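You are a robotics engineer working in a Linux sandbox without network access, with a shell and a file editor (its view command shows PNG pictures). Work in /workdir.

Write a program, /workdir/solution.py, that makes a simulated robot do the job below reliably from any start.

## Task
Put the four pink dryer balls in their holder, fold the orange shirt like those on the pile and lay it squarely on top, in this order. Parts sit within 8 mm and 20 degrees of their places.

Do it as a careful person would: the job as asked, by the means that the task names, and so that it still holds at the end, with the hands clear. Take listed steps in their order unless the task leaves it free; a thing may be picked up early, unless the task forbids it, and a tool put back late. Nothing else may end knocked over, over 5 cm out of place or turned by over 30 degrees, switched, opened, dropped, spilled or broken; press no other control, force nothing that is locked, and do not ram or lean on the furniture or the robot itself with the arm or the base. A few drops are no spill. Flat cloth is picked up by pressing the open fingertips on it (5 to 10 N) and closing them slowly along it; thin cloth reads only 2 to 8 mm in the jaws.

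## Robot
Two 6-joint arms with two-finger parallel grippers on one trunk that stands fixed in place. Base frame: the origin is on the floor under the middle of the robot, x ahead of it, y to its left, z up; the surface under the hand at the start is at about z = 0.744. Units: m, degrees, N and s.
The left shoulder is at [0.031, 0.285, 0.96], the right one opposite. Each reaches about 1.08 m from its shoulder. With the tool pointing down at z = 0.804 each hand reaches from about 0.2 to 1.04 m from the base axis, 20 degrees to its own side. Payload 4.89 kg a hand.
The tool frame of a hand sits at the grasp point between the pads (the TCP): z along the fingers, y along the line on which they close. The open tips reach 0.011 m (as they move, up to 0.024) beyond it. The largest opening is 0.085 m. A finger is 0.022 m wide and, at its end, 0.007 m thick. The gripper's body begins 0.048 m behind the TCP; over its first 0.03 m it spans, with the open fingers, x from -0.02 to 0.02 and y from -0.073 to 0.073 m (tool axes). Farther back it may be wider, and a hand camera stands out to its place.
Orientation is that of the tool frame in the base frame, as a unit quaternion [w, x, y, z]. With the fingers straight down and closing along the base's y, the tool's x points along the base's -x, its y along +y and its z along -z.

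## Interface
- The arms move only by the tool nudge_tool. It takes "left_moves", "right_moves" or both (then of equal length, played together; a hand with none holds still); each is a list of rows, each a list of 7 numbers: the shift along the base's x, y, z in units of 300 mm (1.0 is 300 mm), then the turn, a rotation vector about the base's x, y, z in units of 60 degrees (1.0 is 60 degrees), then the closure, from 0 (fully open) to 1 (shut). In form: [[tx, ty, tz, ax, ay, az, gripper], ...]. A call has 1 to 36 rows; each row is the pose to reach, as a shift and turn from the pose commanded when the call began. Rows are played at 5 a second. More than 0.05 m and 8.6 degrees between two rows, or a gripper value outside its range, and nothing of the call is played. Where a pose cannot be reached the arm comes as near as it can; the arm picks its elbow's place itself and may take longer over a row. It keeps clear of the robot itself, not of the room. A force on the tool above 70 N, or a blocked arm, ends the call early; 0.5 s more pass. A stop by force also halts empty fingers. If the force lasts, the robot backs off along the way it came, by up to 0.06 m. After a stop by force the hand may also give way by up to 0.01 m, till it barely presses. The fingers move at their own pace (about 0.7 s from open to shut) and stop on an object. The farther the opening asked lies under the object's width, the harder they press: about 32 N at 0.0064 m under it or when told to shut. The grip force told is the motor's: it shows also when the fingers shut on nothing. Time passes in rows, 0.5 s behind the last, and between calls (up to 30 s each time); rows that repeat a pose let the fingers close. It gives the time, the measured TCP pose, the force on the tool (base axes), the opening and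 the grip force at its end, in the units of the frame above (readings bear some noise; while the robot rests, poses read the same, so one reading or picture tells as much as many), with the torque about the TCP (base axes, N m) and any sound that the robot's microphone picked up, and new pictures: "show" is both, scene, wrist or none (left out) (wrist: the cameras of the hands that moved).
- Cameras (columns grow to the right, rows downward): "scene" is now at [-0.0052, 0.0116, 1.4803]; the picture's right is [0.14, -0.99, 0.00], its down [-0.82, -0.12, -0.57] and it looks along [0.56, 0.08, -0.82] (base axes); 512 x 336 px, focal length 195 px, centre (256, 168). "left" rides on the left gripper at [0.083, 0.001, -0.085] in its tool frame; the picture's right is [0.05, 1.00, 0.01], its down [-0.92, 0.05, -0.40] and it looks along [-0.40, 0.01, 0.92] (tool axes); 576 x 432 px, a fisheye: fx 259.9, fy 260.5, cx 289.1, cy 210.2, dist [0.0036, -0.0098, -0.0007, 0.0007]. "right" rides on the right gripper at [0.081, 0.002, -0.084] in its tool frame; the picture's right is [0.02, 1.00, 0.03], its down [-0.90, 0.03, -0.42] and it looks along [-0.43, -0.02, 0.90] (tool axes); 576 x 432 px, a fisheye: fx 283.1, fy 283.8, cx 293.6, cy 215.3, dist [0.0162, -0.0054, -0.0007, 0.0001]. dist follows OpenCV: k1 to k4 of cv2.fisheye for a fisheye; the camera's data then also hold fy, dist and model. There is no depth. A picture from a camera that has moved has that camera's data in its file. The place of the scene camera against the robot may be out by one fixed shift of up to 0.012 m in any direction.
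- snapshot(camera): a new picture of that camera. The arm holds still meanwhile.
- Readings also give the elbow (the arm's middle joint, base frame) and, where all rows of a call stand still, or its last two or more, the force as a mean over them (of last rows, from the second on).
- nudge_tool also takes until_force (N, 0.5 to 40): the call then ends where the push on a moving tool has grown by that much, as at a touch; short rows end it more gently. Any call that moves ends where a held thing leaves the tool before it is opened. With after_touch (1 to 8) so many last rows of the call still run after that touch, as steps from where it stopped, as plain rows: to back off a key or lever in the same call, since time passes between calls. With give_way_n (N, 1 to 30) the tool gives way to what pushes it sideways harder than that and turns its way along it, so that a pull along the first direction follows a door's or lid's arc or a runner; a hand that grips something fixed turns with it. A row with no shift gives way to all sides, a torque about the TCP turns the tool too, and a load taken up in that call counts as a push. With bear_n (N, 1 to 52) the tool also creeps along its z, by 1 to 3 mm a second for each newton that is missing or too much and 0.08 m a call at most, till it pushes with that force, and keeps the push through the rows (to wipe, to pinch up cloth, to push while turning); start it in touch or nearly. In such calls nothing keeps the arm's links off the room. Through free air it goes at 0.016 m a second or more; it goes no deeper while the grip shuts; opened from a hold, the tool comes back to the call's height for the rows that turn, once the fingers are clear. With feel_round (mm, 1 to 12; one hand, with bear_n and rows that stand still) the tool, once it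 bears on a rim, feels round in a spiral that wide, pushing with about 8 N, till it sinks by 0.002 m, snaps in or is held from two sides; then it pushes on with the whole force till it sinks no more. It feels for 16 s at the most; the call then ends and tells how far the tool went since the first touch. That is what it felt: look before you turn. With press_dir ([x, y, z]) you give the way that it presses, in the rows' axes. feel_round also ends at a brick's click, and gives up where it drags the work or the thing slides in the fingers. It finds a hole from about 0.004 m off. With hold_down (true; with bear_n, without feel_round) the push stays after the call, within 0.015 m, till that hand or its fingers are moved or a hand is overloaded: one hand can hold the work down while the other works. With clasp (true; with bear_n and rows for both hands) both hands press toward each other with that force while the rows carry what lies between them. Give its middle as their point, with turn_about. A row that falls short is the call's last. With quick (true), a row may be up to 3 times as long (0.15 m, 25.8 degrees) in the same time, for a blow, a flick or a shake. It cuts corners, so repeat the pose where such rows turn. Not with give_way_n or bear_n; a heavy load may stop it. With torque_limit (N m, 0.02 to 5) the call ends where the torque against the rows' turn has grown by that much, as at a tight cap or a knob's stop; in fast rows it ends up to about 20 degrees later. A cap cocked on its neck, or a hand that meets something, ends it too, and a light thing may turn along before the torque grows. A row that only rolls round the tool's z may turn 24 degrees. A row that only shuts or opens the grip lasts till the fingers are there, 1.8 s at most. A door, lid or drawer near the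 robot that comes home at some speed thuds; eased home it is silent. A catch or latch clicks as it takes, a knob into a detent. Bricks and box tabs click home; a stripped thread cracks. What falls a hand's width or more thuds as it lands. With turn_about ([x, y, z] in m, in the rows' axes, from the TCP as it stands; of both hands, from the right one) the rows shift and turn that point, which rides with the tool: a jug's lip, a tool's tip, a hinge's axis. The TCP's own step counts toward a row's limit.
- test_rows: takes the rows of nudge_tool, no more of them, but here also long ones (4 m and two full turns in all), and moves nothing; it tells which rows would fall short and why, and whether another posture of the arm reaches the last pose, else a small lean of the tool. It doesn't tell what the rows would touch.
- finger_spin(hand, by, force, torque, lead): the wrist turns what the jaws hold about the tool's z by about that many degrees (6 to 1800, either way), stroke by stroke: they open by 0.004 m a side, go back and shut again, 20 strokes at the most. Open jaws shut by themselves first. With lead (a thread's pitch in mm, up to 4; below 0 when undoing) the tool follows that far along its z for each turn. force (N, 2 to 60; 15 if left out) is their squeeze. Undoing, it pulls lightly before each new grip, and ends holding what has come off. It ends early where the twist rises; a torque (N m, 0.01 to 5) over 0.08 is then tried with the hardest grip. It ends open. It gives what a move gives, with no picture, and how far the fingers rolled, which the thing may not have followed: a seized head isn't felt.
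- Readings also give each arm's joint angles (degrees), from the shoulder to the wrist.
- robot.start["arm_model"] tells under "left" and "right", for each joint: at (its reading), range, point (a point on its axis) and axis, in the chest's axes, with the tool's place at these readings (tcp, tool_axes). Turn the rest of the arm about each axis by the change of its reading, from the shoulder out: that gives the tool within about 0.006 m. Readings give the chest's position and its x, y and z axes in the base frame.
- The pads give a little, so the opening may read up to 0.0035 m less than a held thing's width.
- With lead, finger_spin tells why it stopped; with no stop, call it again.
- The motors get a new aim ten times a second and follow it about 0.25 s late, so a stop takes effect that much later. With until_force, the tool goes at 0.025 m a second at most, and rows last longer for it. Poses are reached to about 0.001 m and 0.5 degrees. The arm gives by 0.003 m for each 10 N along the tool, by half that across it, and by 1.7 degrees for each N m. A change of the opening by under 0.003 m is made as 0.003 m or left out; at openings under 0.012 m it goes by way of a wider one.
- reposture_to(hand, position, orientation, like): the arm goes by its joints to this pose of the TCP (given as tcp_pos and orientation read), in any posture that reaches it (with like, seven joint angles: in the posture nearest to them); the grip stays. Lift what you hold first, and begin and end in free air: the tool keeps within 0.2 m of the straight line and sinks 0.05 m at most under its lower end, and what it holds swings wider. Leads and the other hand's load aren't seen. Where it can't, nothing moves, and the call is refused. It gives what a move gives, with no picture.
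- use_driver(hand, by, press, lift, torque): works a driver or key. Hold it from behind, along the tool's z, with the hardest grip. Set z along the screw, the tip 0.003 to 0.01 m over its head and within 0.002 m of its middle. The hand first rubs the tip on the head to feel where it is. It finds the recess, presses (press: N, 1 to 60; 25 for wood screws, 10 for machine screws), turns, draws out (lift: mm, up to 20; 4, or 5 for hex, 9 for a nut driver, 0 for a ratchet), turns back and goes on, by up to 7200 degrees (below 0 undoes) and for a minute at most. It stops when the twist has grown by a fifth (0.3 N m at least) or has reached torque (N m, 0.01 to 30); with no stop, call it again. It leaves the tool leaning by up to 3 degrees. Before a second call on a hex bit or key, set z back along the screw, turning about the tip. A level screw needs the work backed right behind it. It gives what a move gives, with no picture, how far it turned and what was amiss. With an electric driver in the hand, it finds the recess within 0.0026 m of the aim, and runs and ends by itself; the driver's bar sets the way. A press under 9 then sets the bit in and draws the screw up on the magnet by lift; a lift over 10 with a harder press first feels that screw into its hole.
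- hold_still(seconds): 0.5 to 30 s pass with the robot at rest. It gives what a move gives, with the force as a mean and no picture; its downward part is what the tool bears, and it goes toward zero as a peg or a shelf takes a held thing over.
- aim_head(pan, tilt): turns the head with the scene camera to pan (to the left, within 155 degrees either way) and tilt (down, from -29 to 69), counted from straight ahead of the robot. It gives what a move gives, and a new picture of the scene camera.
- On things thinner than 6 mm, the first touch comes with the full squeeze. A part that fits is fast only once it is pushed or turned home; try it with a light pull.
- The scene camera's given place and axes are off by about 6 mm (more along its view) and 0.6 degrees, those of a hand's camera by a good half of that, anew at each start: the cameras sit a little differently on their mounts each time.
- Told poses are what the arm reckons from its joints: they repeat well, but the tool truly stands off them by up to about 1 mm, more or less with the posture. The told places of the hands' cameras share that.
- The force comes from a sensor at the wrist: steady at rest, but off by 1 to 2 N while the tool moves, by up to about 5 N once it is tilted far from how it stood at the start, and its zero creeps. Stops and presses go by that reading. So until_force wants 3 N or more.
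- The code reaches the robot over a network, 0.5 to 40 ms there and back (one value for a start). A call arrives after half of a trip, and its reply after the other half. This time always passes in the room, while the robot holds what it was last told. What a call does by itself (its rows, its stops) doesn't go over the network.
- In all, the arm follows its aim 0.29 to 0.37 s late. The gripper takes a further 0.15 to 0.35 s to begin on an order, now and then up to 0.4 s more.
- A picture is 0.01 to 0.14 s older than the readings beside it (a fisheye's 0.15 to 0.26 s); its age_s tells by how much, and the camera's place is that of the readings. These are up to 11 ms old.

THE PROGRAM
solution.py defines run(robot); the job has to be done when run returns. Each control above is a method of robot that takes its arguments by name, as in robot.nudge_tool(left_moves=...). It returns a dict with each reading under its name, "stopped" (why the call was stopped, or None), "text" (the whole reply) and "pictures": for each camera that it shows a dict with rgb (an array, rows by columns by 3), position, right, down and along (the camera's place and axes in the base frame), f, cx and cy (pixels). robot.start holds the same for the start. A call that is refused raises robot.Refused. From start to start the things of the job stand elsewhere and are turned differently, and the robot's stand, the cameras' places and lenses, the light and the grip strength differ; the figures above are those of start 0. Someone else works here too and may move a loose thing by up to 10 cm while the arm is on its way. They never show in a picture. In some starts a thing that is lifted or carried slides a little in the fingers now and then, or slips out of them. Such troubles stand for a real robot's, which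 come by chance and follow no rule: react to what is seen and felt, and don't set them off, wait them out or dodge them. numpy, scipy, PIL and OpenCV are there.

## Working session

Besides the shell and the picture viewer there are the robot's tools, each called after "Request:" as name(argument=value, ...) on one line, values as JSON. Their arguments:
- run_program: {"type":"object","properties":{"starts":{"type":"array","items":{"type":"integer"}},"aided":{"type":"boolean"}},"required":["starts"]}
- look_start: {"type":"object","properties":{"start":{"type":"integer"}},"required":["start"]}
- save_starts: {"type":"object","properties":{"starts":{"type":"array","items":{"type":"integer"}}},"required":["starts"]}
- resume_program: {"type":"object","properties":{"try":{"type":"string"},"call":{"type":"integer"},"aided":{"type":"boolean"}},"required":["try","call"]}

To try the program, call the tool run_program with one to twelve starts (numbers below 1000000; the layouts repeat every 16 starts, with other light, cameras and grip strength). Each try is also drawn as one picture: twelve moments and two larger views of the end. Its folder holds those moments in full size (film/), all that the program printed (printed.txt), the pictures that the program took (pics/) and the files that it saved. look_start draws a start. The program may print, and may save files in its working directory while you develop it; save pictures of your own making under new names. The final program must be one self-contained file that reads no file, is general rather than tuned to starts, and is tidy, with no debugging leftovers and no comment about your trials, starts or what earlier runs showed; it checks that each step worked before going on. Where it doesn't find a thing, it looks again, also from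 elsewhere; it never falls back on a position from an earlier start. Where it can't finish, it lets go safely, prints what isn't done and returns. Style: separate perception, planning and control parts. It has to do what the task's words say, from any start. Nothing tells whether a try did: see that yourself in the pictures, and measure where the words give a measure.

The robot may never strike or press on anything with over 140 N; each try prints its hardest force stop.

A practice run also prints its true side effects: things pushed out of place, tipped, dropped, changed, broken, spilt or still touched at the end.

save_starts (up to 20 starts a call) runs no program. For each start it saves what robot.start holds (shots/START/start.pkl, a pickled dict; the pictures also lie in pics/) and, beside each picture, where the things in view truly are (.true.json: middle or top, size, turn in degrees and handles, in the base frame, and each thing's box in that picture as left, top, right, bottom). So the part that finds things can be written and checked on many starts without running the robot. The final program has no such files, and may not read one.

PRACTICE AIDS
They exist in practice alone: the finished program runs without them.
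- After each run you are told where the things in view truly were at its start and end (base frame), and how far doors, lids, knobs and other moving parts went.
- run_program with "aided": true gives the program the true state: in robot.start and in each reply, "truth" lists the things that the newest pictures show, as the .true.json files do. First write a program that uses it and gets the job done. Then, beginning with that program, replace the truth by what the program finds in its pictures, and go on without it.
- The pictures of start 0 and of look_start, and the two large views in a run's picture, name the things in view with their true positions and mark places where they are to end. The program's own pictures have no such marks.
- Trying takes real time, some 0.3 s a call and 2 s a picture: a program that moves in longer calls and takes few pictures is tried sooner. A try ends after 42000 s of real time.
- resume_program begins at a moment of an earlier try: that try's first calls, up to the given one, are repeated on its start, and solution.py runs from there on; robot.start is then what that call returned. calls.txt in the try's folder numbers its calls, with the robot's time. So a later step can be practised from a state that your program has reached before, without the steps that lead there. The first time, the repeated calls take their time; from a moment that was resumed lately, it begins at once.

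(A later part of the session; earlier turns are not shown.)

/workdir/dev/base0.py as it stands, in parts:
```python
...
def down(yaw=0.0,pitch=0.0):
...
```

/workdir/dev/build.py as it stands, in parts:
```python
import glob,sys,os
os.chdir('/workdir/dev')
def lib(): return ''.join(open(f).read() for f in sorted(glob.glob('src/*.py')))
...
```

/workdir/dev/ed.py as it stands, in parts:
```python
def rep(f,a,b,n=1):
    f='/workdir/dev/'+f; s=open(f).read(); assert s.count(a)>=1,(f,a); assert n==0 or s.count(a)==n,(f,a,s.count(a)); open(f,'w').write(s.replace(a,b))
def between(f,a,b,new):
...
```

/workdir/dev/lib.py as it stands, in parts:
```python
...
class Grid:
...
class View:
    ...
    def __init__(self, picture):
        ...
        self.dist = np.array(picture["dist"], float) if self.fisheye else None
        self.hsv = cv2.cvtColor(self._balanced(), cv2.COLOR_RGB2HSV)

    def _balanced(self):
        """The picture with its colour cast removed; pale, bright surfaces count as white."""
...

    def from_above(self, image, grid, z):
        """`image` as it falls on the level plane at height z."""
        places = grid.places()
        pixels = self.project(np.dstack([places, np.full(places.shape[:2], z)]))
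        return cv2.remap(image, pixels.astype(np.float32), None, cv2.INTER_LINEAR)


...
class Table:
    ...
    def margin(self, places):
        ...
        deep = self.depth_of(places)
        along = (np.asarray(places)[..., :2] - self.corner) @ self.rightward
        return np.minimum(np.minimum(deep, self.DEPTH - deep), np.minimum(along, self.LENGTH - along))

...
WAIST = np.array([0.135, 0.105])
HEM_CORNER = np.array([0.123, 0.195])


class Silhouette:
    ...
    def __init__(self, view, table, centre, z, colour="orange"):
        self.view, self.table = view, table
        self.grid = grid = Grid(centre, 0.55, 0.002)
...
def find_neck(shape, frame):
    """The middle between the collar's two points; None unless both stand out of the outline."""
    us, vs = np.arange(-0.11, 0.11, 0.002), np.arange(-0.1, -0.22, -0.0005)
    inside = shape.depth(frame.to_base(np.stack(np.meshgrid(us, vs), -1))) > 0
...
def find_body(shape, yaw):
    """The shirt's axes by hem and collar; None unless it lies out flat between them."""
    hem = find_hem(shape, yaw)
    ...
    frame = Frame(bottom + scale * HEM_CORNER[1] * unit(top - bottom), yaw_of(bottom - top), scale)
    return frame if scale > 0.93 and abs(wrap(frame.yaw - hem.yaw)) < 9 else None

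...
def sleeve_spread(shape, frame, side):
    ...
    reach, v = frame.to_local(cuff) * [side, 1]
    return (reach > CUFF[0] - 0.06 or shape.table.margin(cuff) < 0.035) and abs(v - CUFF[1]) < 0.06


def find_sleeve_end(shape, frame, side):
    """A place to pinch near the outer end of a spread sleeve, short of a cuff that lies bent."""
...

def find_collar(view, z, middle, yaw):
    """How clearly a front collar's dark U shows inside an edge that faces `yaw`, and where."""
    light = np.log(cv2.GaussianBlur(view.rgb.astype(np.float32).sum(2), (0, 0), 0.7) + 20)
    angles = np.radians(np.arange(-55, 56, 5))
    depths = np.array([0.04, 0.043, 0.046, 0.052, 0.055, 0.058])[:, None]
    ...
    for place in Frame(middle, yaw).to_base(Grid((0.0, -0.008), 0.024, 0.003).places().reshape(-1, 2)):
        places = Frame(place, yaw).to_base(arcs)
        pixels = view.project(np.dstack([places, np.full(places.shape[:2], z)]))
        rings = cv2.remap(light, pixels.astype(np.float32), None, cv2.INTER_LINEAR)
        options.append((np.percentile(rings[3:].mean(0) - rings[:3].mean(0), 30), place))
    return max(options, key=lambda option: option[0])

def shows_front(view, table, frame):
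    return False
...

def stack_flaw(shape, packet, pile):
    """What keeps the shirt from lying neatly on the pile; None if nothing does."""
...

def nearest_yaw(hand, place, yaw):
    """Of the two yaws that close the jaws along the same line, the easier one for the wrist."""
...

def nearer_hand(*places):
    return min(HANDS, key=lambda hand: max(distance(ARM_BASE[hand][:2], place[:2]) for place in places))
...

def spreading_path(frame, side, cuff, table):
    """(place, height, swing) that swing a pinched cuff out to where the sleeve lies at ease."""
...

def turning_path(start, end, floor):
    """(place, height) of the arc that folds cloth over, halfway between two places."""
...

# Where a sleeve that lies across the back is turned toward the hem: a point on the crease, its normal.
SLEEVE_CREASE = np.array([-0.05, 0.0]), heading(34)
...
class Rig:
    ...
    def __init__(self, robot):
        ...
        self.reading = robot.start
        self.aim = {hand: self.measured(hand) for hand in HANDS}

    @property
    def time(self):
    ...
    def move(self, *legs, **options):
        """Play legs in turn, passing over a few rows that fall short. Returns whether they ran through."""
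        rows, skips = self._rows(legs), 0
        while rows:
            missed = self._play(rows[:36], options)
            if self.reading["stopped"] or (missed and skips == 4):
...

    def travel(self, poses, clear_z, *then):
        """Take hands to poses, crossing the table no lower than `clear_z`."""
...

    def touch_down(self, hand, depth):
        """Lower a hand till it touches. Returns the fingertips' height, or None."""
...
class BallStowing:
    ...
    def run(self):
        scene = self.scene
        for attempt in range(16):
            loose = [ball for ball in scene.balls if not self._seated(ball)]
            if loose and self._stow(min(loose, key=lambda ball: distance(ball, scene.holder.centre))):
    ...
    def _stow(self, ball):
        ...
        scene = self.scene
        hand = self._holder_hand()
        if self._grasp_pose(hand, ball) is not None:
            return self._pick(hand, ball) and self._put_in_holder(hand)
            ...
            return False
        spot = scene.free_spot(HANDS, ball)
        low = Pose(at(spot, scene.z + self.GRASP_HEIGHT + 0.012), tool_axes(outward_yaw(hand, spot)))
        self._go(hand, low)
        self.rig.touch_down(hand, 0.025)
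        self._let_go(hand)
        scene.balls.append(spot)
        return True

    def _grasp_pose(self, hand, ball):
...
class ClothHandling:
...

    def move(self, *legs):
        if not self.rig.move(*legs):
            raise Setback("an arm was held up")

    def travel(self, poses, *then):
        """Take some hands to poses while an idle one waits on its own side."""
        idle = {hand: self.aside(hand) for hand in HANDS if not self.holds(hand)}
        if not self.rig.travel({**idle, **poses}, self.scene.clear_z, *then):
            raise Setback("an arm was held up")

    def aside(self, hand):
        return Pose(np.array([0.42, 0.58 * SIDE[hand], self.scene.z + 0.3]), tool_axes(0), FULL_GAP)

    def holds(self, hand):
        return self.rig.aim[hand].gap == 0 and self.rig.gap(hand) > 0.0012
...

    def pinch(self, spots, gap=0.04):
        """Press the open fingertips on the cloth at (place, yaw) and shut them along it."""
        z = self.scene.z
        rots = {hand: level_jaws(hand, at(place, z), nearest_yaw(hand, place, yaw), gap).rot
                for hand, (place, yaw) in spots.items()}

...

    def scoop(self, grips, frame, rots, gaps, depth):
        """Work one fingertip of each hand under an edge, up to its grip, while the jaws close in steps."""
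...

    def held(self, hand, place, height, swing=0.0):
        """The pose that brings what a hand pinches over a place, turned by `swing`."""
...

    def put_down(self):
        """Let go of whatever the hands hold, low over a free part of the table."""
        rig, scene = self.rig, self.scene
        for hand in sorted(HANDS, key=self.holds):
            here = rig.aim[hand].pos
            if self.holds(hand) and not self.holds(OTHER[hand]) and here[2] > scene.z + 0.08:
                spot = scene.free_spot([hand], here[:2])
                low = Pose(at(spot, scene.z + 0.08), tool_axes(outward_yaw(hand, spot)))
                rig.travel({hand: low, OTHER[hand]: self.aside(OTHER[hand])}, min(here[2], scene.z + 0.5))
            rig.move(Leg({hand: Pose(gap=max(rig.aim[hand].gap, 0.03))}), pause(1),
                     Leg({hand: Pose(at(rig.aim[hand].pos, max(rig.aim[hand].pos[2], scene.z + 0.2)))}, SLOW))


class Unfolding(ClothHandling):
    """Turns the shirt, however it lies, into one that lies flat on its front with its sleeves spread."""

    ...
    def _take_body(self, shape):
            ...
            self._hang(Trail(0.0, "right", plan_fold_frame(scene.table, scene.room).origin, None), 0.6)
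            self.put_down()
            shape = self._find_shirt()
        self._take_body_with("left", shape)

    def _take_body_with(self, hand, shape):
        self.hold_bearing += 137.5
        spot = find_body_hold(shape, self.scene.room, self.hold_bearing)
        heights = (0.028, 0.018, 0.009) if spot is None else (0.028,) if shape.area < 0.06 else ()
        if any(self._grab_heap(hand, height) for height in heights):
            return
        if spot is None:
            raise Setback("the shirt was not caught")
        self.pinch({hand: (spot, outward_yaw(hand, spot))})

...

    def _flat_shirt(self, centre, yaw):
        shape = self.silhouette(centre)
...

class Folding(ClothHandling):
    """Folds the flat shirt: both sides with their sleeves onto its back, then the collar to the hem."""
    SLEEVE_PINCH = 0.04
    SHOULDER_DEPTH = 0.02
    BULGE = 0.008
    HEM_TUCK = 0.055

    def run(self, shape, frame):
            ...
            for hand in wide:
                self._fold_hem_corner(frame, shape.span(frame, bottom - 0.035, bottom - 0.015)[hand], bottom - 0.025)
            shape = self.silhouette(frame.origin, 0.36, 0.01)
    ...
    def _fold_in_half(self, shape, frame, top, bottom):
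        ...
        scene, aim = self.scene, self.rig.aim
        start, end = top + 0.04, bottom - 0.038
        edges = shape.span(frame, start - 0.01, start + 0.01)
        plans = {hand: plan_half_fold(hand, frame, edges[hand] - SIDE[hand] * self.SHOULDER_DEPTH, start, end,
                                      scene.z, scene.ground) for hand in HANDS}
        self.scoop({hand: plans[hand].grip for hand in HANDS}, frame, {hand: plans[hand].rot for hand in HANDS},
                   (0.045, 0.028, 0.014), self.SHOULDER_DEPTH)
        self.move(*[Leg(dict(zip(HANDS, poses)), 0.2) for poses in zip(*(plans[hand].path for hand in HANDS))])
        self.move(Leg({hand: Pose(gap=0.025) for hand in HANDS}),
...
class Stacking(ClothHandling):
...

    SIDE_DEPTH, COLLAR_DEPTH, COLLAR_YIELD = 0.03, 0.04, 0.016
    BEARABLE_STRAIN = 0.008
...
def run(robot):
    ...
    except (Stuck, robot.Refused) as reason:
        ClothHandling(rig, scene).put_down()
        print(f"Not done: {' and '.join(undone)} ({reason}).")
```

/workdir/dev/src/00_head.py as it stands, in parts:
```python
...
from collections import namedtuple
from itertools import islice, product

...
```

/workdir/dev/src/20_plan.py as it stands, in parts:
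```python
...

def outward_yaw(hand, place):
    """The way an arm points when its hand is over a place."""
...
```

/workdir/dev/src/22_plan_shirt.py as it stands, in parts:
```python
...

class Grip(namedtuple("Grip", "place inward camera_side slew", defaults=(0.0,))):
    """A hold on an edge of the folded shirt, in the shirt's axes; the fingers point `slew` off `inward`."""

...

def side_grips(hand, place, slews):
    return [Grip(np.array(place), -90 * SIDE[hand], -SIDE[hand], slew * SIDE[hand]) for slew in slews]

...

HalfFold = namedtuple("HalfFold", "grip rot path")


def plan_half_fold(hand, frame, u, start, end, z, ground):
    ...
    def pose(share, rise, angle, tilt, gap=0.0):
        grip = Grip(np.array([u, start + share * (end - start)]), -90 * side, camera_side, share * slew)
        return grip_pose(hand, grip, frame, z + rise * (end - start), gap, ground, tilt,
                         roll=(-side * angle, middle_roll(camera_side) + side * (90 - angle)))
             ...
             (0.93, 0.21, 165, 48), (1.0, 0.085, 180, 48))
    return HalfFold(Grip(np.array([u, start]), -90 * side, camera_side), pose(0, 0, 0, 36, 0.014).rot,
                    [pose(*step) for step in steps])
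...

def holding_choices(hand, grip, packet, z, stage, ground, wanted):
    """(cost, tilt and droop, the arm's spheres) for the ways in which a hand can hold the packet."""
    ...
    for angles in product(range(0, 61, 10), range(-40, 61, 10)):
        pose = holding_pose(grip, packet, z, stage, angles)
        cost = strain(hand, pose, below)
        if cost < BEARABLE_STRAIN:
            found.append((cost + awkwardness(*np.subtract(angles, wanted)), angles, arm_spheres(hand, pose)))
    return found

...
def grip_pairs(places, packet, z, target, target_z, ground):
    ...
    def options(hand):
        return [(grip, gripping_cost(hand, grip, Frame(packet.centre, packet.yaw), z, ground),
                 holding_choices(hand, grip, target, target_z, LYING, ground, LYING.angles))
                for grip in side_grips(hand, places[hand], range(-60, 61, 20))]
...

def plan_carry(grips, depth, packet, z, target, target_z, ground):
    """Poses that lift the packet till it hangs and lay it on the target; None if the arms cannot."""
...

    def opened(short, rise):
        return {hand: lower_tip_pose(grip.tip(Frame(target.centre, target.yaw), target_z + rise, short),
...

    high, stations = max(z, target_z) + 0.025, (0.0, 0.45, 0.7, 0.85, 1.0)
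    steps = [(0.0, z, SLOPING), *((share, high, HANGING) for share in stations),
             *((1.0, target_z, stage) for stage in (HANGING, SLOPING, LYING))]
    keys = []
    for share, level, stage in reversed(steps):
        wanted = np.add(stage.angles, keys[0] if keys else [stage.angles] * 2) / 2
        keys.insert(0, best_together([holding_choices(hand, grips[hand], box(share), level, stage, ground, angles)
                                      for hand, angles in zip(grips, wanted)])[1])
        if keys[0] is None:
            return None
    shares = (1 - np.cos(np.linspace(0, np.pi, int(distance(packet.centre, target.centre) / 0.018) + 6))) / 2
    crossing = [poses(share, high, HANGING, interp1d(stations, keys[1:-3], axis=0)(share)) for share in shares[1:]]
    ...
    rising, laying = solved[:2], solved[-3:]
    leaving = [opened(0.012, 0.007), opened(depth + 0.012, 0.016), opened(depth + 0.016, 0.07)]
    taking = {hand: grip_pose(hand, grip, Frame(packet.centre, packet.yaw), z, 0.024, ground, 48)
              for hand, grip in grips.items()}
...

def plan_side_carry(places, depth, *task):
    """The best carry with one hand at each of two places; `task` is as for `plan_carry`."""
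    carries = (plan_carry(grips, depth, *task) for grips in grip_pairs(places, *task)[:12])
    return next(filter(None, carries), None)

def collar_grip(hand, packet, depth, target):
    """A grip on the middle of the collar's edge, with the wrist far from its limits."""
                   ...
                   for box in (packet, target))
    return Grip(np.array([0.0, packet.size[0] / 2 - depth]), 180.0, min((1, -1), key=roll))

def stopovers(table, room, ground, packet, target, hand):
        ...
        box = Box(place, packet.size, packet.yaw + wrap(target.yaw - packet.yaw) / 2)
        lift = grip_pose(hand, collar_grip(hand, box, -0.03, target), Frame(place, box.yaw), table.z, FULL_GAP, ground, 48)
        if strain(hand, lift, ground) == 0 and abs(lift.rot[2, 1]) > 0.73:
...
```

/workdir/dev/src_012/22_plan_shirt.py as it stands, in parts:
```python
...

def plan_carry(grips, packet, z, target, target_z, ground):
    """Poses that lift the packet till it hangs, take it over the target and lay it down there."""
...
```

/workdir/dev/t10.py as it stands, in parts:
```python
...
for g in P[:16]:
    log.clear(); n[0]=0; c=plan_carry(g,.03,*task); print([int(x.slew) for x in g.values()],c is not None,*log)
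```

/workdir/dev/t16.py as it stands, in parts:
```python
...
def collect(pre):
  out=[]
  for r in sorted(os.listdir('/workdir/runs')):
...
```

```bash
cd /workdir/dev; cat > /tmp/e2.py <<'E'
import sys; sys.path.insert(0,'/workdir/dev')
from ed import *
f='src/22_plan_shirt.py'
rep(f,'''class Grip(namedtuple("Grip", "place inward camera_side slew", defaults=(0.0,))):
    """A hold on an edge of the folded shirt, in the shirt's axes; the fingers point `slew` off `inward`."""''','''class Grip(namedtuple("Grip", "place depth inward camera_side slew", defaults=(0.0,))):
    """A hold `depth` inside an edge of the shirt, in its axes; the fingers point `slew` off `inward`."""''')
rep(f,'''def side_grips(hand, place, slews):
    return [Grip(np.array(place), -90''','''SHOULDER_DEPTH, SIDE_DEPTH, COLLAR_DEPTH = 0.02, 0.03, 0.048


def side_grips(hand, place, slews):
    return [Grip(np.array(place), SIDE_DEPTH, -90''')
rep(f,'''def holding_choices(''','''def leaving_poses(grip, packet, z, rot):
    """The poses in which a hand opens and draws away from a packet that it has laid down."""
    steps = ((0.012, 0.007), (grip.depth + 0.012, 0.016), (grip.depth + 0.016, 0.07))
    return [lower_tip_pose(grip.tip(Frame(packet.centre, packet.yaw), z + rise, short), rot, 0.036)
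            for short, rise in steps]


def holding_choices(''')
rep(f,'''        pose = holding_pose(grip, packet, z, stage, angles)
        cost = strain(hand, pose, below)
        if cost < BEARABLE_STRAIN:
            found.append((cost + awkwardness(*np.subtract(angles, wanted)), angles, arm_spheres(hand, pose)))
''','''        poses = [holding_pose(grip, packet, z, stage, angles)]
        if stage is LYING:
            poses.append(leaving_poses(grip, packet, z, poses[0].rot)[1])
        cost = max(strain(hand, pose, below) for pose in poses)
        if cost < BEARABLE_STRAIN:
            found.append((cost + awkwardness(*np.subtract(angles, wanted)), angles,
                          np.vstack([arm_spheres(hand, pose) for pose in poses])))
''')
rep(f,'def plan_carry(grips, depth, packet','def plan_carry(grips, packet')
between(f,'    def opened(short, rise):','    high, stations','')
rep(f,'''    keys = []
    for share, level, stage in reversed(steps):
        wanted = np.add(stage.angles, keys[0] if keys else [stage.angles] * 2) / 2
        keys.insert(0, best_together([holding_choices(hand, grips[hand], box(share), level, stage, ground, angles)
                                      for hand, angles in zip(grips, wanted)])[1])
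        if keys[0] is None:
            return None
''','''    keys, biases = [], np.zeros((len(grips), 2))
    for share, level, stage in reversed(steps):
        keys.insert(0, best_together([holding_choices(hand, grips[hand], box(share), level, stage, ground, bias)
                                      for hand, bias in zip(grips, biases)])[1])
        if keys[0] is None:
            return None
        biases = np.subtract(keys[0], stage.angles) / 2
''')
rep(f,'stage, ground, wanted):','stage, ground, bias=0):'); rep(f,'np.subtract(angles, wanted))','np.subtract(angles, stage.angles) - bias)'); rep(f,'LYING, ground, LYING.angles)','LYING, ground)')
rep(f,'''    leaving = [opened(0.012, 0.007), opened(depth + 0.012, 0.016), opened(depth + 0.016, 0.07)]
''','''    leaving = in_step({hand: leaving_poses(grips[hand], target, target_z, laying[-1][hand].rot) for hand in grips})
''')
rep(f,'def plan_side_carry(places, depth, *task)','def plan_side_carry(places, *task)'); rep(f,'plan_carry(grips, depth, *task)','plan_carry(grips, *task)')
rep('src/20_plan.py','def outward_yaw(','''def in_step(paths):
    """Turns a path for each hand into steps that the hands take together."""
    return [dict(zip(paths, poses)) for poses in zip(*paths.values())]


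def outward_yaw(''')
rep(f,'def collar_grip(hand, packet, depth, target):','def collar_grip(hand, packet, target, depth=COLLAR_DEPTH):')
rep(f,'packet.size[0] / 2 - depth]), 180.0','packet.size[0] / 2 - depth]), depth, 180.0')
rep(f,'collar_grip(hand, box, -0.03, target)','collar_grip(hand, box, target, -0.03)')
rep(f,'''        grip = Grip(np.array([u, start + share * (end - start)]), -90 * side, camera_side, share * slew)
''','''        place = np.array([u + side * SHOULDER_SPREAD * min(2 * share, 1), start + share * (end - start)])
        grip = Grip(place, SHOULDER_DEPTH, -90 * side, camera_side, share * slew)
''')
rep(f,'Grip(np.array([u, start]), -90 * side, camera_side)','Grip(np.array([u, start]), SHOULDER_DEPTH, -90 * side, camera_side)')
rep(f,'HalfFold = namedtuple("HalfFold", "grip rot path")\n','HalfFold = namedtuple("HalfFold", "grip rot path")\nSHOULDER_SPREAD = 0.007\n')
E
python3 /tmp/e2.py; python3 build.py; sed -i 's/plan_side_carry(pl,.03,/plan_side_carry(pl,/' t6.py; sed -i 's/plan_carry(g,.03,/plan_carry(g,/' t10.py; python3 t6.py; python3 t10.py 12 | head -6
```

```text
0 [0.66 0.14] -36.5 0.5s ['l slew 0 take [48.  0.] lay 40,30 50,30 50,20', 'r slew -20 take [44.  0.] lay 10,20 30,10 50,0'] t=3.5
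1 [ 0.75 -0.22] 1.0 0.6s None t=0.7
2 [0.7  0.16] -26.0 0.6s ['l slew 0 take [48.  0.] lay 40,30 50,20 50,0', 'r slew -0 take [44.  0.] lay 40,30 50,20 50,0'] t=1.2
3 [0.66 0.27] -31.0 0.6s ['l slew 0 take [48.  0.] lay 30,30 40,20 40,10', 'r slew 20 take [44.  0.] lay 40,30 50,20 50,0'] t=1.2
4 [0.76 0.15] -21.0 0.5s ['l slew 60 take [48.  0.] lay 30,30 40,30 30,20', 'r slew -0 take [48.  0.] lay 40,30 50,20 50,0'] t=1.2
5 [0.79 0.13] -15.0 0.6s ['l slew 20 take [48.  0.] lay 40,30 50,20 50,0', 'r slew -0 take [48.  0.] lay 40,30 50,20 50,0'] t=1.2
6 [0.66 0.18] -36.0 0.6s ['l slew 0 take [48.  0.] lay 40,-30 50,10 50,0', 'r slew -0 take [48.  0.] lay 30,10 50,20 50,0'] t=1.3
7 [0.69 0.19] -31.5 0.5s ['l slew 0 take [48.  0.] lay 40,30 50,30 50,20', 'r slew -0 take [48.  0.] lay 30,20 40,0 50,-10'] t=1.2
8 [0.67 0.  ] -5.0 0.5s ['l slew 0 take [48.  0.] lay 40,-10 50,10 50,0', 'r slew -0 take [48.  0.] lay 40,30 50,20 50,0'] t=1.2
9 [0.77 0.08] -26.5 0.5s ['l slew 20 take [49.  5.] lay 40,30 50,20 50,0', 'r slew -0 take [48.  0.] lay 40,30 50,20 50,0'] t=1.3
10 [0.69 0.13] -25.5 0.6s ['l slew 0 take [48.  0.] lay 40,20 50,20 50,0', 'r slew -0 take [48.  0.] lay 40,30 50,20 50,0'] t=1.3
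11 [0.74 0.09] -27.5 0.5s ['l slew 20 take [48.  0.] lay 40,30 50,20 50,0', 'r slew -0 take [48.  0.] lay 40,30 50,20 50,0'] t=1.2
12 [0.72 0.2 ] -20.5 0.5s None t=4.8
13 [0.69 0.03] -3.5 0.5s ['l slew 0 take [48.  0.] lay 30,-10 50,10 50,0', 'r slew -0 take [48.  0.] lay 40,30 50,20 50,0'] t=1.3
14 [0.73 0.18] -24.0 0.6s ['l slew 0 take [48.  5.] lay 30,30 40,30 40,30', 'r slew -0 take [44.  0.] lay 40,30 50,20 50,0'] t=1.1
15 [0.69 0.39] -22.0 0.8s ['l slew 0 take [48.  0.] lay 40,30 50,20 50,0', 'r slew -0 take [40.  0.] lay 40,30 50,20 50,0'] t=1.3
41
[0, 0] False 1[(40,-10),(10,10)] 0[(50,10),(10,20)] 3[(40,-40),(10,30)] 1[(40,-40),(10,30)] 0[(40,-10),(20,30)] 0[(40,10),(30,30)] 0[(40,20),(30,30)] 0[(40,20),(30,30)] 0[(50,10),(40,20)] FAIL 44 0.016 [0.0, 0.0]
[0, 20] False 1[(60,-10),(10,10)] 0[(50,10),(10,20)] 3[(40,-40),(10,30)] 1[(40,-40),(10,30)] 0[(40,-10),(20,30)] 0[(40,10),(30,30)] 0[(40,20),(30,30)] 0[(40,20),(30,30)] 0[(50,10),(40,20)] FAIL 44 0.043 [0.0, 0.0]
[0, -20] False 1[(50,-10),(10,10)] 0[(50,10),(10,20)] 3[(40,-40),(10,30)] 1[(40,-40),(10,30)] 0[(40,-10),(20,30)] 0[(40,10),(30,30)] 0[(40,20),(30,30)] 0[(40,20),(30,30)] 0[(50,10),(40,20)] FAIL 44 0.031 [0.0, 0.0]
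[20, 0] False 2[(30,-10),(10,10)] 1[(50,-10),(10,20)] infNone
[20, 20] False 2[(30,-10),(10,10)] 1[(50,-10),(10,20)] infNone
```

```bash
cd /workdir/dev; cat > /tmp/e3.py <<'E'
import sys; sys.path.insert(0,'/workdir/dev')
from ed import *
f='src/22_plan_shirt.py'
rep(f,"poses.append(leaving_poses(grip, packet, z, poses[0].rot)[1])","poses += leaving_poses(grip, packet, z, poses[0].rot)[1:]")
E
python3 /tmp/e3.py; python3 build.py; python3 t6.py 0 4 12 6; python3 t10.py 12 | head -6;  python3 t10.py 0 | head -6
```

```text
0 [0.66 0.14] -36.5 0.5s ['l slew 0 take [48.  0.] lay 40,30 50,30 50,20', 'r slew -20 take [44.  0.] lay 10,20 30,10 50,0'] t=3.6
4 [0.76 0.15] -21.0 0.6s ['l slew 60 take [48.  0.] lay 30,30 40,30 30,20', 'r slew -0 take [48.  0.] lay 40,30 50,20 50,0'] t=1.4
6 [0.66 0.18] -36.0 0.6s ['l slew 0 take [48.  0.] lay 40,-30 50,10 50,0', 'r slew -0 take [48.  0.] lay 30,10 50,20 50,0'] t=1.6
12 [0.72 0.2 ] -20.5 0.5s ['l slew 0 take [48.  0.] lay 40,-40 50,10 30,-10', 'r slew -0 take [48.  0.] lay 10,30 10,20 10,10'] t=1.3
39
[0, 0] True 2[(30,-10),(10,10)] 0[(50,10),(10,20)] 3[(40,-40),(10,30)] 1[(40,-40),(10,30)] 0[(40,-10),(20,30)] 0[(40,10),(30,30)] 0[(40,20),(30,30)] 0[(40,20),(30,30)] 0[(50,10),(40,20)]
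[0, 20] True 2[(30,-10),(10,10)] 0[(50,10),(10,20)] 3[(40,-40),(10,30)] 1[(40,-40),(10,30)] 0[(40,-10),(20,30)] 0[(40,10),(30,30)] 0[(40,20),(30,30)] 0[(40,20),(30,30)] 0[(50,10),(40,20)]
[0, -20] True 1[(30,-10),(10,0)] 0[(50,10),(10,20)] 3[(40,-40),(10,30)] 1[(40,-40),(10,30)] 0[(40,-10),(20,30)] 0[(40,10),(30,30)] 0[(40,20),(30,30)] 0[(40,20),(30,30)] 0[(50,10),(40,20)]
[20, 0] False 2[(30,-20),(10,10)] 1[(50,-10),(10,20)] infNone
[20, 20] False 2[(30,-20),(10,10)] 1[(50,-10),(10,20)] infNone
49
[0, 0] False 0[(50,20),(50,0)] 0[(50,30),(50,20)] 0[(40,30),(40,10)] 0[(40,30),(40,10)] 0[(40,30),(30,10)] 0[(40,30),(30,20)] 0[(40,30),(30,20)] 0[(40,30),(30,20)] 0[(50,20),(40,10)] FAIL 38 0.008 [0.0, 0.008]
[20, 0] False 0[(50,0),(50,0)] 0[(50,20),(50,20)] 0[(40,20),(40,10)] 0[(40,20),(40,10)] 0[(40,20),(30,10)] 0[(40,20),(30,20)] 0[(40,20),(30,20)] 0[(40,20),(30,20)] 0[(50,10),(40,10)] FAIL 38 0.008 [0.0, 0.008]
[0, 20] False 0[(50,20),(50,0)] 0[(50,30),(50,20)] 0[(40,30),(40,20)] 0[(40,30),(40,20)] 0[(40,30),(30,20)] 0[(40,30),(30,20)] 0[(40,30),(30,20)] 0[(40,30),(30,20)] 0[(50,20),(40,10)] FAIL 39 0.018 [0.0, 0.018]
[20, 20] False 0[(50,0),(50,0)] 0[(50,20),(50,20)] 0[(40,30),(40,20)] 0[(40,30),(40,20)] 0[(40,30),(30,20)] 0[(40,30),(30,20)] 0[(40,30),(30,20)] 0[(40,30),(30,20)] 0[(50,20),(40,10)] FAIL 39 0.018 [0.0, 0.018]
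[0, -20] True 0[(50,20),(50,0)] 0[(50,30),(30,10)] 0[(40,30),(10,20)] 0[(40,30),(10,30)] 0[(40,30),(20,20)] 0[(40,30),(30,20)] 0[(40,30),(30,20)] 0[(40,30),(30,20)] 0[(50,20),(40,10)]
```

```bash
cd /workdir/dev; cat > /tmp/e4.py <<'E'
import sys; sys.path.insert(0,'/workdir/dev')
from ed import *
rep('src/00_head.py','import islice, product','import islice, permutations, product')
# ---------------- perception
f='src/10_percept.py'
rep(f,'''    def from_above(self, image, grid, z):
        """`image` as it falls on the level plane at height z."""
        places = grid.places()
        pixels = self.project(np.dstack([places, np.full(places.shape[:2], z)]))
        return cv2.remap(image, pixels.astype(np.float32), None, cv2.INTER_LINEAR)
''','''    def sample(self, image, places, z):
        """`image` as it falls on a raster of places at height z."""
        pixels = self.project(np.dstack([places, np.full(places.shape[:2], z)]))
        return cv2.remap(image, pixels.astype(np.float32), None, cv2.INTER_LINEAR)

    def from_above(self, image, grid, z):
        return self.sample(image, grid.places(), z)
''')
rep(f,'''        self.hsv = cv2.cvtColor(self._balanced(), cv2.COLOR_RGB2HSV)
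''','''        self.hsv = cv2.cvtColor(self._balanced(), cv2.COLOR_RGB2HSV)
        self.light = np.log(self.rgb.sum(2, dtype=np.float32) + 20)
''')
rep(f,'''        along = (np.asarray(places)[..., :2] - self.corner) @ self.rightward
        return np.minimum(np.minimum(deep, self.DEPTH - deep), np.minimum(along, self.LENGTH - along))''','''        aside = (np.asarray(places)[..., :2] - self.corner) @ self.rightward
        return np.minimum(np.minimum(deep, self.DEPTH - deep), np.minimum(aside, self.LENGTH - aside))''')
f='src/12_percept_shirt.py'
rep(f,'return frame if scale > 0.93 and abs(','return frame if abs(')
rep(f,'''None unless it lies out flat between them."""''','''None unless it lies out straight between them."""''')
rep(f,'np.arange(-0.1, -0.22, -0.0005)','np.arange(-0.07, -0.22, -0.0005)')
rep(f,'and abs(v - CUFF[1]) < 0.06','and -0.085 < v - CUFF[1] < 0.06')
between(f,'def find_sleeve_end(','def find_collar(','''def sleeve_turned_under(shape, frame, side):
    """Whether a trailing sleeve comes out from under its shoulder, whose edge then shades it."""
    us, vs = np.meshgrid(np.arange(0.085, 0.19, 0.002), np.arange(-0.16, -0.085, 0.001))
    darkest = 0.0
    for slope in np.arange(-0.2, 0.9, 0.1):
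        lines = frame.to_base(np.dstack([side * us, vs + slope * (us - 0.135)]))
        before, on, after = (shape.view.sample(shape.view.light, lines + offset * frame.axes[1], shape.table.z + 0.008)
                             for offset in (0.005, 0.0, -0.007))
        on_sleeve = (shape.depth(lines - 0.012 * frame.axes[1]) > 0.004) & (shape.depth(lines - 0.035 * frame.axes[1]) > 0)
        for shade, inside in zip(cv2.blur(0.75 * before + 0.25 * after - on, (3, 1)), on_sleeve):
            if inside.sum() >= 10:
                darkest = max(darkest, np.sort(shade[inside])[inside.sum() // 4])
    return darkest > 0.065


def find_sleeve_end(shape, frame, side):
    """A place to pinch near the outer end of a spread sleeve, short of a cuff that lies bent."""
    local = frame.to_local(shape.places[shape.table.margin(shape.places) > 0.01]) * [side, 1]
    u = local[:, 0].max() - 0.032
    end, forearm = (local[np.abs(local[:, 0] - line) < 0.003, 1] for line in (u, u - 0.04))
    play = max(np.ptp(end) / 2 - 0.022, 0)
    return frame.to_base([side * u, np.clip(forearm.mean(), end.mean() - play, end.mean() + play)])


''')
rep(f,'''    light = np.log(cv2.GaussianBlur(view.rgb.astype(np.float32).sum(2), (0, 0), 0.7) + 20)
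''','''    light = cv2.GaussianBlur(view.light, (0, 0), 0.7)
''')
rep(f,'''        places = Frame(place, yaw).to_base(arcs)
        pixels = view.project(np.dstack([places, np.full(places.shape[:2], z)]))
        rings = cv2.remap(light, pixels.astype(np.float32), None, cv2.INTER_LINEAR)
''','''        rings = view.sample(light, Frame(place, yaw).to_base(arcs), z)
''')
between(f,'def shows_front(','def stack_flaw(','''def find_neckline(view, z, frame, width, depths):
    """How clearly the front neckline's thin arch shows, from 0 to 1, and its lowest point.

    That point is given in `frame`, whose origin is on the shirt's top edge; it is sought
    within `width` of the middle and between two `depths`.
    """
    cell = 0.0007
    local = np.stack(np.meshgrid(np.arange(-0.08, 0.08, cell), np.arange(0.0, 0.15, cell)), -1)
    light = cv2.GaussianBlur(view.sample(view.light, frame.to_base(local), z), (0, 0), 1.0)
    seams = np.minimum(cv2.morphologyEx(light, cv2.MORPH_BLACKHAT, np.ones((7, 1))) / 0.05, 1)
    sought = (np.abs(local[..., 0]) < width) & (local[..., 1] > depths[0]) & (local[..., 1] < depths[1])
    scores = []
    for radius, slope in product((0.02, 0.025, 0.03, 0.036, 0.043), (-0.12, 0.0, 0.12)):
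        us = np.linspace(-1, 1, 41) * min(radius, 0.03)
        arch = np.round(np.c_[us, slope * us - us ** 2 / (2 * radius)] / cell + 50).astype(np.int32)
        kernel = cv2.polylines(np.zeros((101, 101), np.float32), [arch], False, 1)
        scores.append(cv2.filter2D(seams, -1, kernel / kernel.sum())[sought])
    scores = np.max(scores, axis=0)
    return scores.max(), local[sought][scores.argmax()]


def shows_front(view, table, frame):
    """Whether the flat shirt lies with the deep side of its collar up."""
    top = Frame(frame.to_base([0, NECK_POINT[1]]), frame.yaw)
    return find_neckline(view, table.z + 0.004, top, 0.012, (0.042, 0.075))[0] > CLEAR_NECKLINE


def fold_flaw(shape, packet, pile):
    """What keeps the folded shirt from being like those on the pile; None if nothing does."""
    if np.abs(packet.size - pile.size).max() > 0.024:
        return "the folded shirt is not of the size of those on the pile"
    if np.percentile(box_distance(packet, shape.outline), 99) > 0.014:
        return "something sticks out of the folded shirt"
    top = Frame(edge_middle(packet, 1), packet.yaw + 180)
    if find_neckline(shape.view, shape.z + 0.016, top, 0.025, (0.025, 0.07))[0] < CLEAR_NECKLINE:
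        return "the collar does not show in the middle on top"
    return None


''')
rep(f,'HEM_CORNER = np.array([0.123, 0.195])\n','HEM_CORNER = np.array([0.123, 0.195])\nCLEAR_NECKLINE = 0.6\n')
rep(f,'self.view, self.table = view, table','self.view, self.table, self.z = view, table, z')
# ---------------- planning
f='src/22_plan_shirt.py'
src=open('/workdir/dev/'+f).read(); g=f if 'def nearest_yaw' in src else 'src/20_plan.py'
between(g,'def nearest_yaw(','def nearer_hand(','''def nearest_yaw(hand, place, yaw, swing=0.0):
    """Of the two yaws that close the jaws along the same line, the easier one to `swing` from."""
    best = outward_yaw(hand, place) - np.clip(swing / 2, -68, 68)
    return best + wrap(yaw - best, 180)


''')
between(f,'def spreading_path(','def turning_path(','''# How a trailing sleeve is spread: its final bearing from the armpit and the cuff's outward turn.
Spreading = namedtuple("Spreading", "bearing swing")
FROM_OVER, FROM_UNDER = Spreading(-10, -45), Spreading(-17, 220)


def spreading_path(hand, frame, cuff, yaw, table, way):
    """(place, height, swing) that take a cuff, pinched at `yaw`, out to where the sleeve lies at ease."""
    side = SIDE[hand]
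    start = frame.to_local(cuff) * [side, 1] - ARMPIT
    length = distance(CUFF, ARMPIT) - 0.03
    if table.margin(cuff) < 0.035:
        length = np.clip(np.linalg.norm(start) - 0.03, 0.13, length)

    def place(share, reach):
        bearing = yaw_of(start) + share * (way.bearing - yaw_of(start))
        return frame.to_base((ARMPIT + reach * length * heading(bearing)) * [side, 1])

    free = 152 + side * wrap(yaw - outward_yaw(hand, cuff)) + side * (
        outward_yaw(hand, cuff) - outward_yaw(hand, place(1, 1)))
    swing = -side * min(way.swing * (yaw_of(start) < -50), free)
    steps = ((0.25, 0.75, 0.08), (0.8, 0.68, 0.1), (1.0, 0.9, 0.04), (1.0, 1.0, 0.012), (1.0, 0.98, 0.003))
    return [(place(share, reach), height, swing * share) for share, reach, height in steps]


''')
between(f,'# Where a sleeve that lies across','class Grip(','''# A sleeve is taken across the back to v = ACROSS_V, and then turned toward the hem about a crease
# that is given by a point and its normal.
ACROSS_V = -0.07
SLEEVE_CREASE = np.array([-0.056, -0.018]), heading(40)


def side_fold_path(frame, sleeve_end, half, pinch):
    """(place, height, swing) that fold a side over at `half` from the middle and lay its sleeve along it."""
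    local = frame.to_local(sleeve_end)
    mirror = np.array([np.sign(local[0]), 1])
    start = local * mirror - [pinch / 2, 0]
    straight = ARMPIT + distance(start, ARMPIT) * unit(CUFF - ARMPIT)
    across = np.array([2 * half - straight[0], ACROSS_V])
    steps = [(*step, 0.0) for step in turning_path(start, across, 0.008)]
    point, normal = SLEEVE_CREASE
    beyond = (point - across) @ normal
    if beyond > 0.035:
        steps += [(*step, -68 * share * mirror[0]) for step, share
                  in zip(turning_path(across, across + 2 * beyond * normal, 0.012), (0.1, 0.4, 0.7, 0.95, 1.0))]
    return [(frame.to_base(place * mirror), height, swing) for place, height, swing in steps]


''')
rep(f,'''def plan_side_carry(''','''def plan_side_carry(''')
src=open('/workdir/dev/'+f).read(); open('/workdir/dev/'+f,'w').write(src.rstrip()+'\n\n\n')
# ---------------- control
f='src/30_control.py'
rep(f,'''        self.aim = {hand: self.measured(hand) for hand in HANDS}
''','''        self.aim = {hand: self.measured(hand) for hand in HANDS}
        self.track = [dict(self.aim)]
''')
rep(f,'''        rows, skips = self._rows(legs), 0
''','''        rows, skips = self._rows(legs), 0
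        self.track = [dict(self.aim)] + rows
''')
between(f,'    def travel(','    def touch_down(','''    def back_off(self):
        """Retrace the last few rows of a move that was held up."""
        apart = [max(rows_apart(self.aim[hand], pose) for hand, pose in row.items()) for row in self.track]
        behind = self.track[:max(np.argmin(apart), 1)][::-1][:3]
        self.move(*[Leg({hand: pose._replace(gap=None) for hand, pose in row.items()}, SLOW) for row in behind])

    def travel(self, poses, clear_z, *then):
        """Take hands to poses, no lower than `clear_z` on the way, and in turn if they would meet."""
        orders = [[poses], *([{hand: poses[hand]} for hand in order] for order in permutations(poses))]
        ways = [(0.003 * len(order), [leg for goal in order for leg in self._way(goal, clear_z)]) for order in orders]
        return self.move(*cheapest(ways, self._worst_clash)[1], *then)

    def _way(self, poses, clear_z):
        rise, cross = {}, {}
        for hand, pose in poses.items():
            here = self.aim[hand].pos
            if distance(here[:2], pose.pos[:2]) > 0.03:
                if here[2] < clear_z - 0.005:
                    rise[hand] = Pose(at(here, clear_z))
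                if pose.pos[2] < clear_z - 0.005:
                    cross[hand] = pose._replace(pos=at(pose.pos, clear_z))
        return [Leg(rise, BRISK)] * bool(rise) + [Leg({**poses, **cross}, BRISK)] + [Leg(poses)] * bool(cross)

    def _worst_clash(self, legs):
        return max(clash(*(arm_spheres(*item) for item in {**self.aim, **row}.items())) for row in self._rows(legs))

''')
# ---------------- job
f='src/40_job.py'
rep(f,'''        spot = scene.free_spot(HANDS, ball)
        low = Pose(at(spot, scene.z + self.GRASP_HEIGHT + 0.012), tool_axes(outward_yaw(hand, spot)))
        self._go(hand, low)
        self.rig.touch_down(hand, 0.025)
        self._let_go(hand)
        scene.balls.append(spot)
        return True
''','''        self.put_down()
        return True

    def put_down(self):
        """Set a ball that is in hand on a free place that both hands reach."""
        scene = self.scene
        for hand in filter(self._holds_ball, HANDS):
            spot = scene.free_spot(HANDS, self.rig.aim[hand].pos[:2])
            self._go(hand, Pose(at(spot, scene.z + self.GRASP_HEIGHT + 0.012), tool_axes(outward_yaw(hand, spot))))
            self.rig.touch_down(hand, 0.025)
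            self._let_go(hand)
            scene.balls.append(spot)
''')
rep(f,'''        scene = self.scene
        hand = self._holder_hand()
        if self._grasp_pose''','''        hand = self._holder_hand()
        if self._grasp_pose''')
f='src/45_shirt.py'
between(f,'    def move(self, *legs):','    def aside(','''    def move(self, *legs):
        self._check_arrival(self.rig.move(*legs))

    def travel(self, poses, *then):
        """Take some hands to poses while an idle one waits on its own side."""
        idle = {hand: self.aside(hand) for hand in HANDS if not self.holds(hand)}
        self._check_arrival(self.rig.travel({**idle, **poses}, self.scene.clear_z, *then))

    def _check_arrival(self, arrived):
        if not arrived:
            self.rig.back_off()
            raise Setback("an arm was held up")

''')
rep(f,'''    def pinch(self, spots, gap=0.04):
        """Press the open fingertips on the cloth at (place, yaw) and shut them along it."""''','''    def pinch(self, spots, gap=0.04):
        """Press the open fingertips on the cloth and shut them along it.

        A spot is a place, a yaw and, if the hand is to turn far afterwards, that swing.
        """''')
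rep(f,'''level_jaws(hand, at(place, z), nearest_yaw(hand, place, yaw), gap).rot
                for hand, (place, yaw) in spots.items()}''','''level_jaws(hand, at(spot[0], z), nearest_yaw(hand, *spot), gap).rot
                for hand, spot in spots.items()}''')
between(f,'    def scoop(','    def held(','''    def scoop(self, grips, frame, rots, gaps):
        """Work one fingertip of each hand under an edge, up to its grip, while the jaws close in steps."""
        def poses(share, height, gap):
            return {hand: lower_tip_pose(grip.tip(frame, self.scene.z + height, share * (grip.depth + 0.008)),
                                         rots[hand], gap) for hand, grip in grips.items()}

        self.travel(poses(1, 0.04, gaps[0]), Leg(poses(1, 0.0, gaps[0]), 0.07))
        for share, gap in zip(np.linspace(1, 0, len(gaps))[1:], gaps[1:]):
            self.move(Leg({hand: Pose(gap=gap) for hand in grips}), Leg(poses(share, 0.0, gap), 0.05))
        self.move(Leg({hand: Pose(gap=0.0) for hand in grips}))
        self.check_hold(*grips)

    def stroke(self, start, end, gap=0.07):
        """Press the open fingertips on the cloth and slide it over the table."""
        hand, z = nearer_hand(start, end), self.scene.z
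        rot = level_jaws(hand, at(start, z), nearest_yaw(hand, start, yaw_of(end - start)), gap).rot
        above, down, across, away = ({hand: tips_pose(at(place, z + height), rot, gap)} for place, height
                                     in ((start, 0.04), (start, 0.0005), (end, 0.0005), (end, 0.04)))
        self.travel(above, Leg(down, 0.07), pause(1), Leg(across, 0.04), pause(1), Leg(away, SLOW))

''')
between(f,'    def put_down(','class Unfolding(','''    def put_down(self):
        """Let go of the shirt, low over the open part of the table, and draw the hands back."""
        rig, scene = self.rig, self.scene
        for hand in sorted(HANDS, key=self.holds):
            if self.holds(hand) and not self.holds(OTHER[hand]) and rig.tips(hand)[2] > scene.z + 0.05:
                spot = plan_fold_frame(scene.table, scene.room).origin
                low = level_jaws(hand, at(spot, scene.z + 0.06), outward_yaw(hand, spot), 0.0)
                rig.travel({OTHER[hand]: self.aside(OTHER[hand])}, scene.clear_z)
                rig.travel({hand: low}, np.clip(rig.aim[hand].pos[2], scene.z + 0.35, scene.z + 0.55))
            here = rig.aim[hand]
            rig.move(Leg({hand: Pose(gap=max(here.gap, 0.04))}), pause(1),
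                     Leg({hand: Pose(here.pos + 0.04 * UP - 0.06 * here.rot[:, 2])}, SLOW))


''')
between(f,'    def _flat_shirt(','class Folding(','''    def _flat_shirt(self, centre, yaw, least_scale=0.93):
        shape = self.silhouette(centre)
        frame = find_body(shape, yaw)
        if frame is None or frame.scale < least_scale:
            raise Setback("the shirt does not lie flat")
        return shape, frame

    def _spread_sleeves(self, shape, frame):
        """Lay both sleeves out to the sides, and stroke out a pleat that this leaves across the back."""
        full_scale = frame.scale
        for _ in range(3):
            cuffs = {hand: find_cuff(shape, frame, SIDE[hand])
                     for hand in HANDS if not sleeve_spread(shape, frame, SIDE[hand])}
            if not cuffs or any(distance(frame.to_local(place), (0, 0.1)) < 0.285 for place, _ in cuffs.values()):
                break
            self._swing_out(shape, frame, cuffs)
            shape, frame = self._flat_shirt(frame.to_base([0, -0.02]), frame.yaw, 0.78)
        pleat = (full_scale - frame.scale) * (HEM_CORNER[1] - NECK_POINT[1])
        if pleat > 0.01:
            yoke = frame.to_base([0, NECK_POINT[1] + 0.04])
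            self.stroke(yoke, yoke - pleat * heading(frame.yaw))
        if pleat > 0.01 or frame.scale < 0.93:
            shape, frame = self._flat_shirt(frame.to_base([0, -0.02]), frame.yaw)
        if min(np.abs(list(shape.span(frame, -0.12, 0.04).values()))) < 0.28:
            raise Setback("the sleeves do not lie spread")
        return shape, frame

    def _swing_out(self, shape, frame, cuffs):
        ways = {hand: FROM_UNDER if sleeve_turned_under(shape, frame, SIDE[hand]) else FROM_OVER for hand in cuffs}
        self.pinch({hand: (*cuffs[hand], -SIDE[hand] * ways[hand].swing) for hand in cuffs})
        paths = {hand: [self.held(hand, *step) for step in spreading_path(
            hand, frame, cuffs[hand][0], self.yaws[hand], self.scene.table, ways[hand])] for hand in cuffs}
        self.move(*[Leg(poses, 0.18) for poses in in_step(paths)])
        self.release(cuffs, 0.04, 3)


''')
rep(f,'''            self.stroke(yoke, yoke - pleat * heading(frame.yaw))
        if pleat > 0.01 or frame.scale < 0.93:
''','''            self.stroke(yoke, yoke - pleat * heading(frame.yaw))
''')
rep(f,'    SHOULDER_DEPTH = 0.02\n','')
rep(f,'HEM_TUCK = 0.055','HEM_TUCK = 0.052')
rep(f,'shape.span(frame, bottom - 0.035, bottom - 0.015)[hand], bottom - 0.025)','shape.span(frame, bottom - 0.045, bottom - 0.025)[hand], bottom - 0.035)')
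rep(f,'top + 0.04, bottom - 0.038','top + 0.04, bottom - 0.025')
rep(f,'SIDE[hand] * self.SHOULDER_DEPTH','SIDE[hand] * SHOULDER_DEPTH')
rep(f,'(0.045, 0.028, 0.014), self.SHOULDER_DEPTH)','(0.045, 0.028, 0.014))')
rep(f,'[Leg(dict(zip(HANDS, poses)), 0.2) for poses in zip(*(plans[hand].path for hand in HANDS))]','[Leg(poses, 0.2) for poses in in_step({hand: plans[hand].path for hand in HANDS})]')
between(f,'    SIDE_DEPTH, COLLAR_DEPTH, COLLAR_YIELD',None,'''    COLLAR_YIELD = 0.016

    def run(self, shape, packet):
        """Returns the silhouette and the rectangle of the shirt as it then lies on the pile."""
        scene = self.scene
        pile, level = self.look_at_pile(), scene.z + PILE_HEIGHT
        v = packet.size[0] / 2 - 0.038
        edges = shape.span(Frame(packet.centre, packet.yaw), v - 0.01, v + 0.01)
        places = {hand: (edges[hand] - SIDE[hand] * SIDE_DEPTH, v) for hand in HANDS}
        carry = plan_side_carry(places, packet, scene.z, pile, level, scene.ground)
        if carry is None:
            hand = nearer_hand(pile.centre)
            packet = self._hand_over(places, packet, hand)
            target = pile._replace(centre=pile.centre + self.COLLAR_YIELD * heading(pile.yaw))
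            carry = plan_carry({hand: collar_grip(hand, packet, pile)}, packet, scene.z, target, level, scene.ground)
        if carry is None:
            raise Setback("the arms find no way to the pile")
        self._carry(carry, packet)
        return self.packet(pile, PILE_HEIGHT)

    def _hand_over(self, places, packet, hand):
        """Lay the packet where the one hand that reaches the pile can take it."""
        scene = self.scene
        for box in islice(stopovers(scene.table, scene.room, scene.ground, packet, scene.pile, hand), 6):
            carry = plan_side_carry(places, packet, scene.z, box, scene.z, scene.ground)
            if carry is not None:
                self._carry(carry, packet)
                return self.packet(box)[1]
        return packet

    def _carry(self, carry, packet):
        self.scoop(carry.grips, Frame(packet.centre, packet.yaw), carry.rots, (0.08, 0.06, 0.042, 0.024))
        self.move(*[Leg(poses, SLOW) for poses in carry.rising])
        self.check_hold(*carry.grips)
        self.move(*[Leg(poses) for poses in carry.crossing], pause(1))
        self.check_hold(*carry.grips)
        self.move(*[Leg(poses, 0.08) for poses in carry.laying])
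        opened, withdrawn, raised = carry.leaving
        self.move(Leg(opened, 0.03), pause(1), Leg(withdrawn, 0.06), Leg(raised, 0.15))


''')
rep('src/50_run.py','''        ClothHandling(rig, scene).put_down()
''','''        BallStowing(rig, scene).put_down()
        ClothHandling(rig, scene).put_down()
''')
E
python3 /tmp/e4.py; python3 build.py; python3 -m pyflakes lib.py 2>&1 | head; head -3 src/50_run.py
cat > t17.py <<'E'
from t16 import *
for r,f,sc,G,s in collect(tuple(sys.argv[1:])):
    b=find_neckline(View(pv(f)['pic']),sc.z+.004,Frame(G.to_base([0,NECK_POINT[1]]),G.yaw),.012,(.042,.075)); print(f'{r[9:]}:{s:+.0f}:{b[0]:.2f}',end=' ')
print()
for r in sorted(os.listdir('/workdir/runs')):
    if not r.startswith(tuple(sys.argv[1:])): continue
    sc=scene(r); fs=[f for f in views(r) if 'packet' in pv(f)['who']]
    for f in fs[:1]+fs[1:][-1:]:
        d=pv(f); t=shirt(d); v=View(d['pic']); lev=PILE_HEIGHT*(t['top_z']-sc.z>.09); sh=Silhouette(v,sc.table,t['centre'],sc.z+lev+.014); B=sh.rectangle(yaw_of(np.subtract(t['neck'],t['centre'])))
        F=Frame(edge_middle(B,1),B.yaw+180); b=find_neckline(v,sc.z+lev+.03,F,.025,(.025,.07)); b2=find_neckline(v,sc.z+lev+.03,Frame(edge_middle(B,-1),B.yaw),.025,(.025,.07))
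        print(f'{r[9:]} {b[0]:.2f}/{b2[0]:.2f} {(b[1]*1000).round().astype(int)}',end=' | ')
E
python3 t17.py 011 012
```

```text
python3.13: No module named pyflakes
def fold_and_stack(rig, scene):
    """Fold the shirt and lay it on the pile, beginning again till it lies there neatly."""
    unfolding, folding, stacking = (step(rig, scene) for step in (Unfolding, Folding, Stacking))
16:-1:0.29 16:-1:0.28 17:-1:0.29 20:-1:0.23 21:+1:0.95 22:-1:0.17 23:-1:0.27 23:+1:0.96 23:-1:0.24 24:-1:0.25 26:-1:0.38 26:+1:0.90 26:-1:0.32 27:-1:0.23 28:-1:0.17 28:-1:0.22 29:-1:0.20 
0 0.97/0.51 [-7 64] | 1 0.94/0.28 [ 4 61] | 1 0.95/0.28 [-20  46] | 11 0.89/0.36 [ 1 58] | 11 0.92/0.31 [-18  54] | 12 0.71/0.29 [ 4 27] | 12 0.34/0.32 [-12  69] | 14 0.78/0.30 [-2 50] | 14 0.92/0.23 [-4 56] | 2 0.91/0.27 [ 3 63] | 2 0.96/0.35 [-2 58] | 3 0.90/0.28 [12 34] | 3 0.80/0.35 [ 3 41] | 4 0.92/0.33 [-11  50] | 4 0.84/0.31 [-15  57] | 5 0.76/0.25 [-6 69] | 5 0.94/0.40 [-16  63] | 6 0.99/0.31 [ 1 66] | 9 0.77/0.31 [ 0 48] | 9 0.92/0.35 [-8 55] | 16 0.91/0.39 [ 9 48] | 17 0.89/0.35 [-2 64] | 17 0.88/0.32 [ 9 50] | 20 0.56/0.27 [10 70] | 20 0.57/0.26 [17 69] | 22 0.69/0.27 [ 3 60] | 22 0.93/0.34 [-2 62] | 23 0.92/0.41 [-2 69] | 23 0.84/0.32 [-12  66] | 24 0.77/0.29 [ 1 52] | 24 0.86/0.22 [-9 61] | 26 0.82/0.38 [-17  55] | 26 0.90/0.34 [-21  70] | 27 0.78/0.29 [ 3 70] | 27 0.88/0.27 [-2 67] | 28 0.76/0.22 [-6 64] | 29 0.76/0.24 [20 59] | 29 0.93/0.29 [ 1 70] | 
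```

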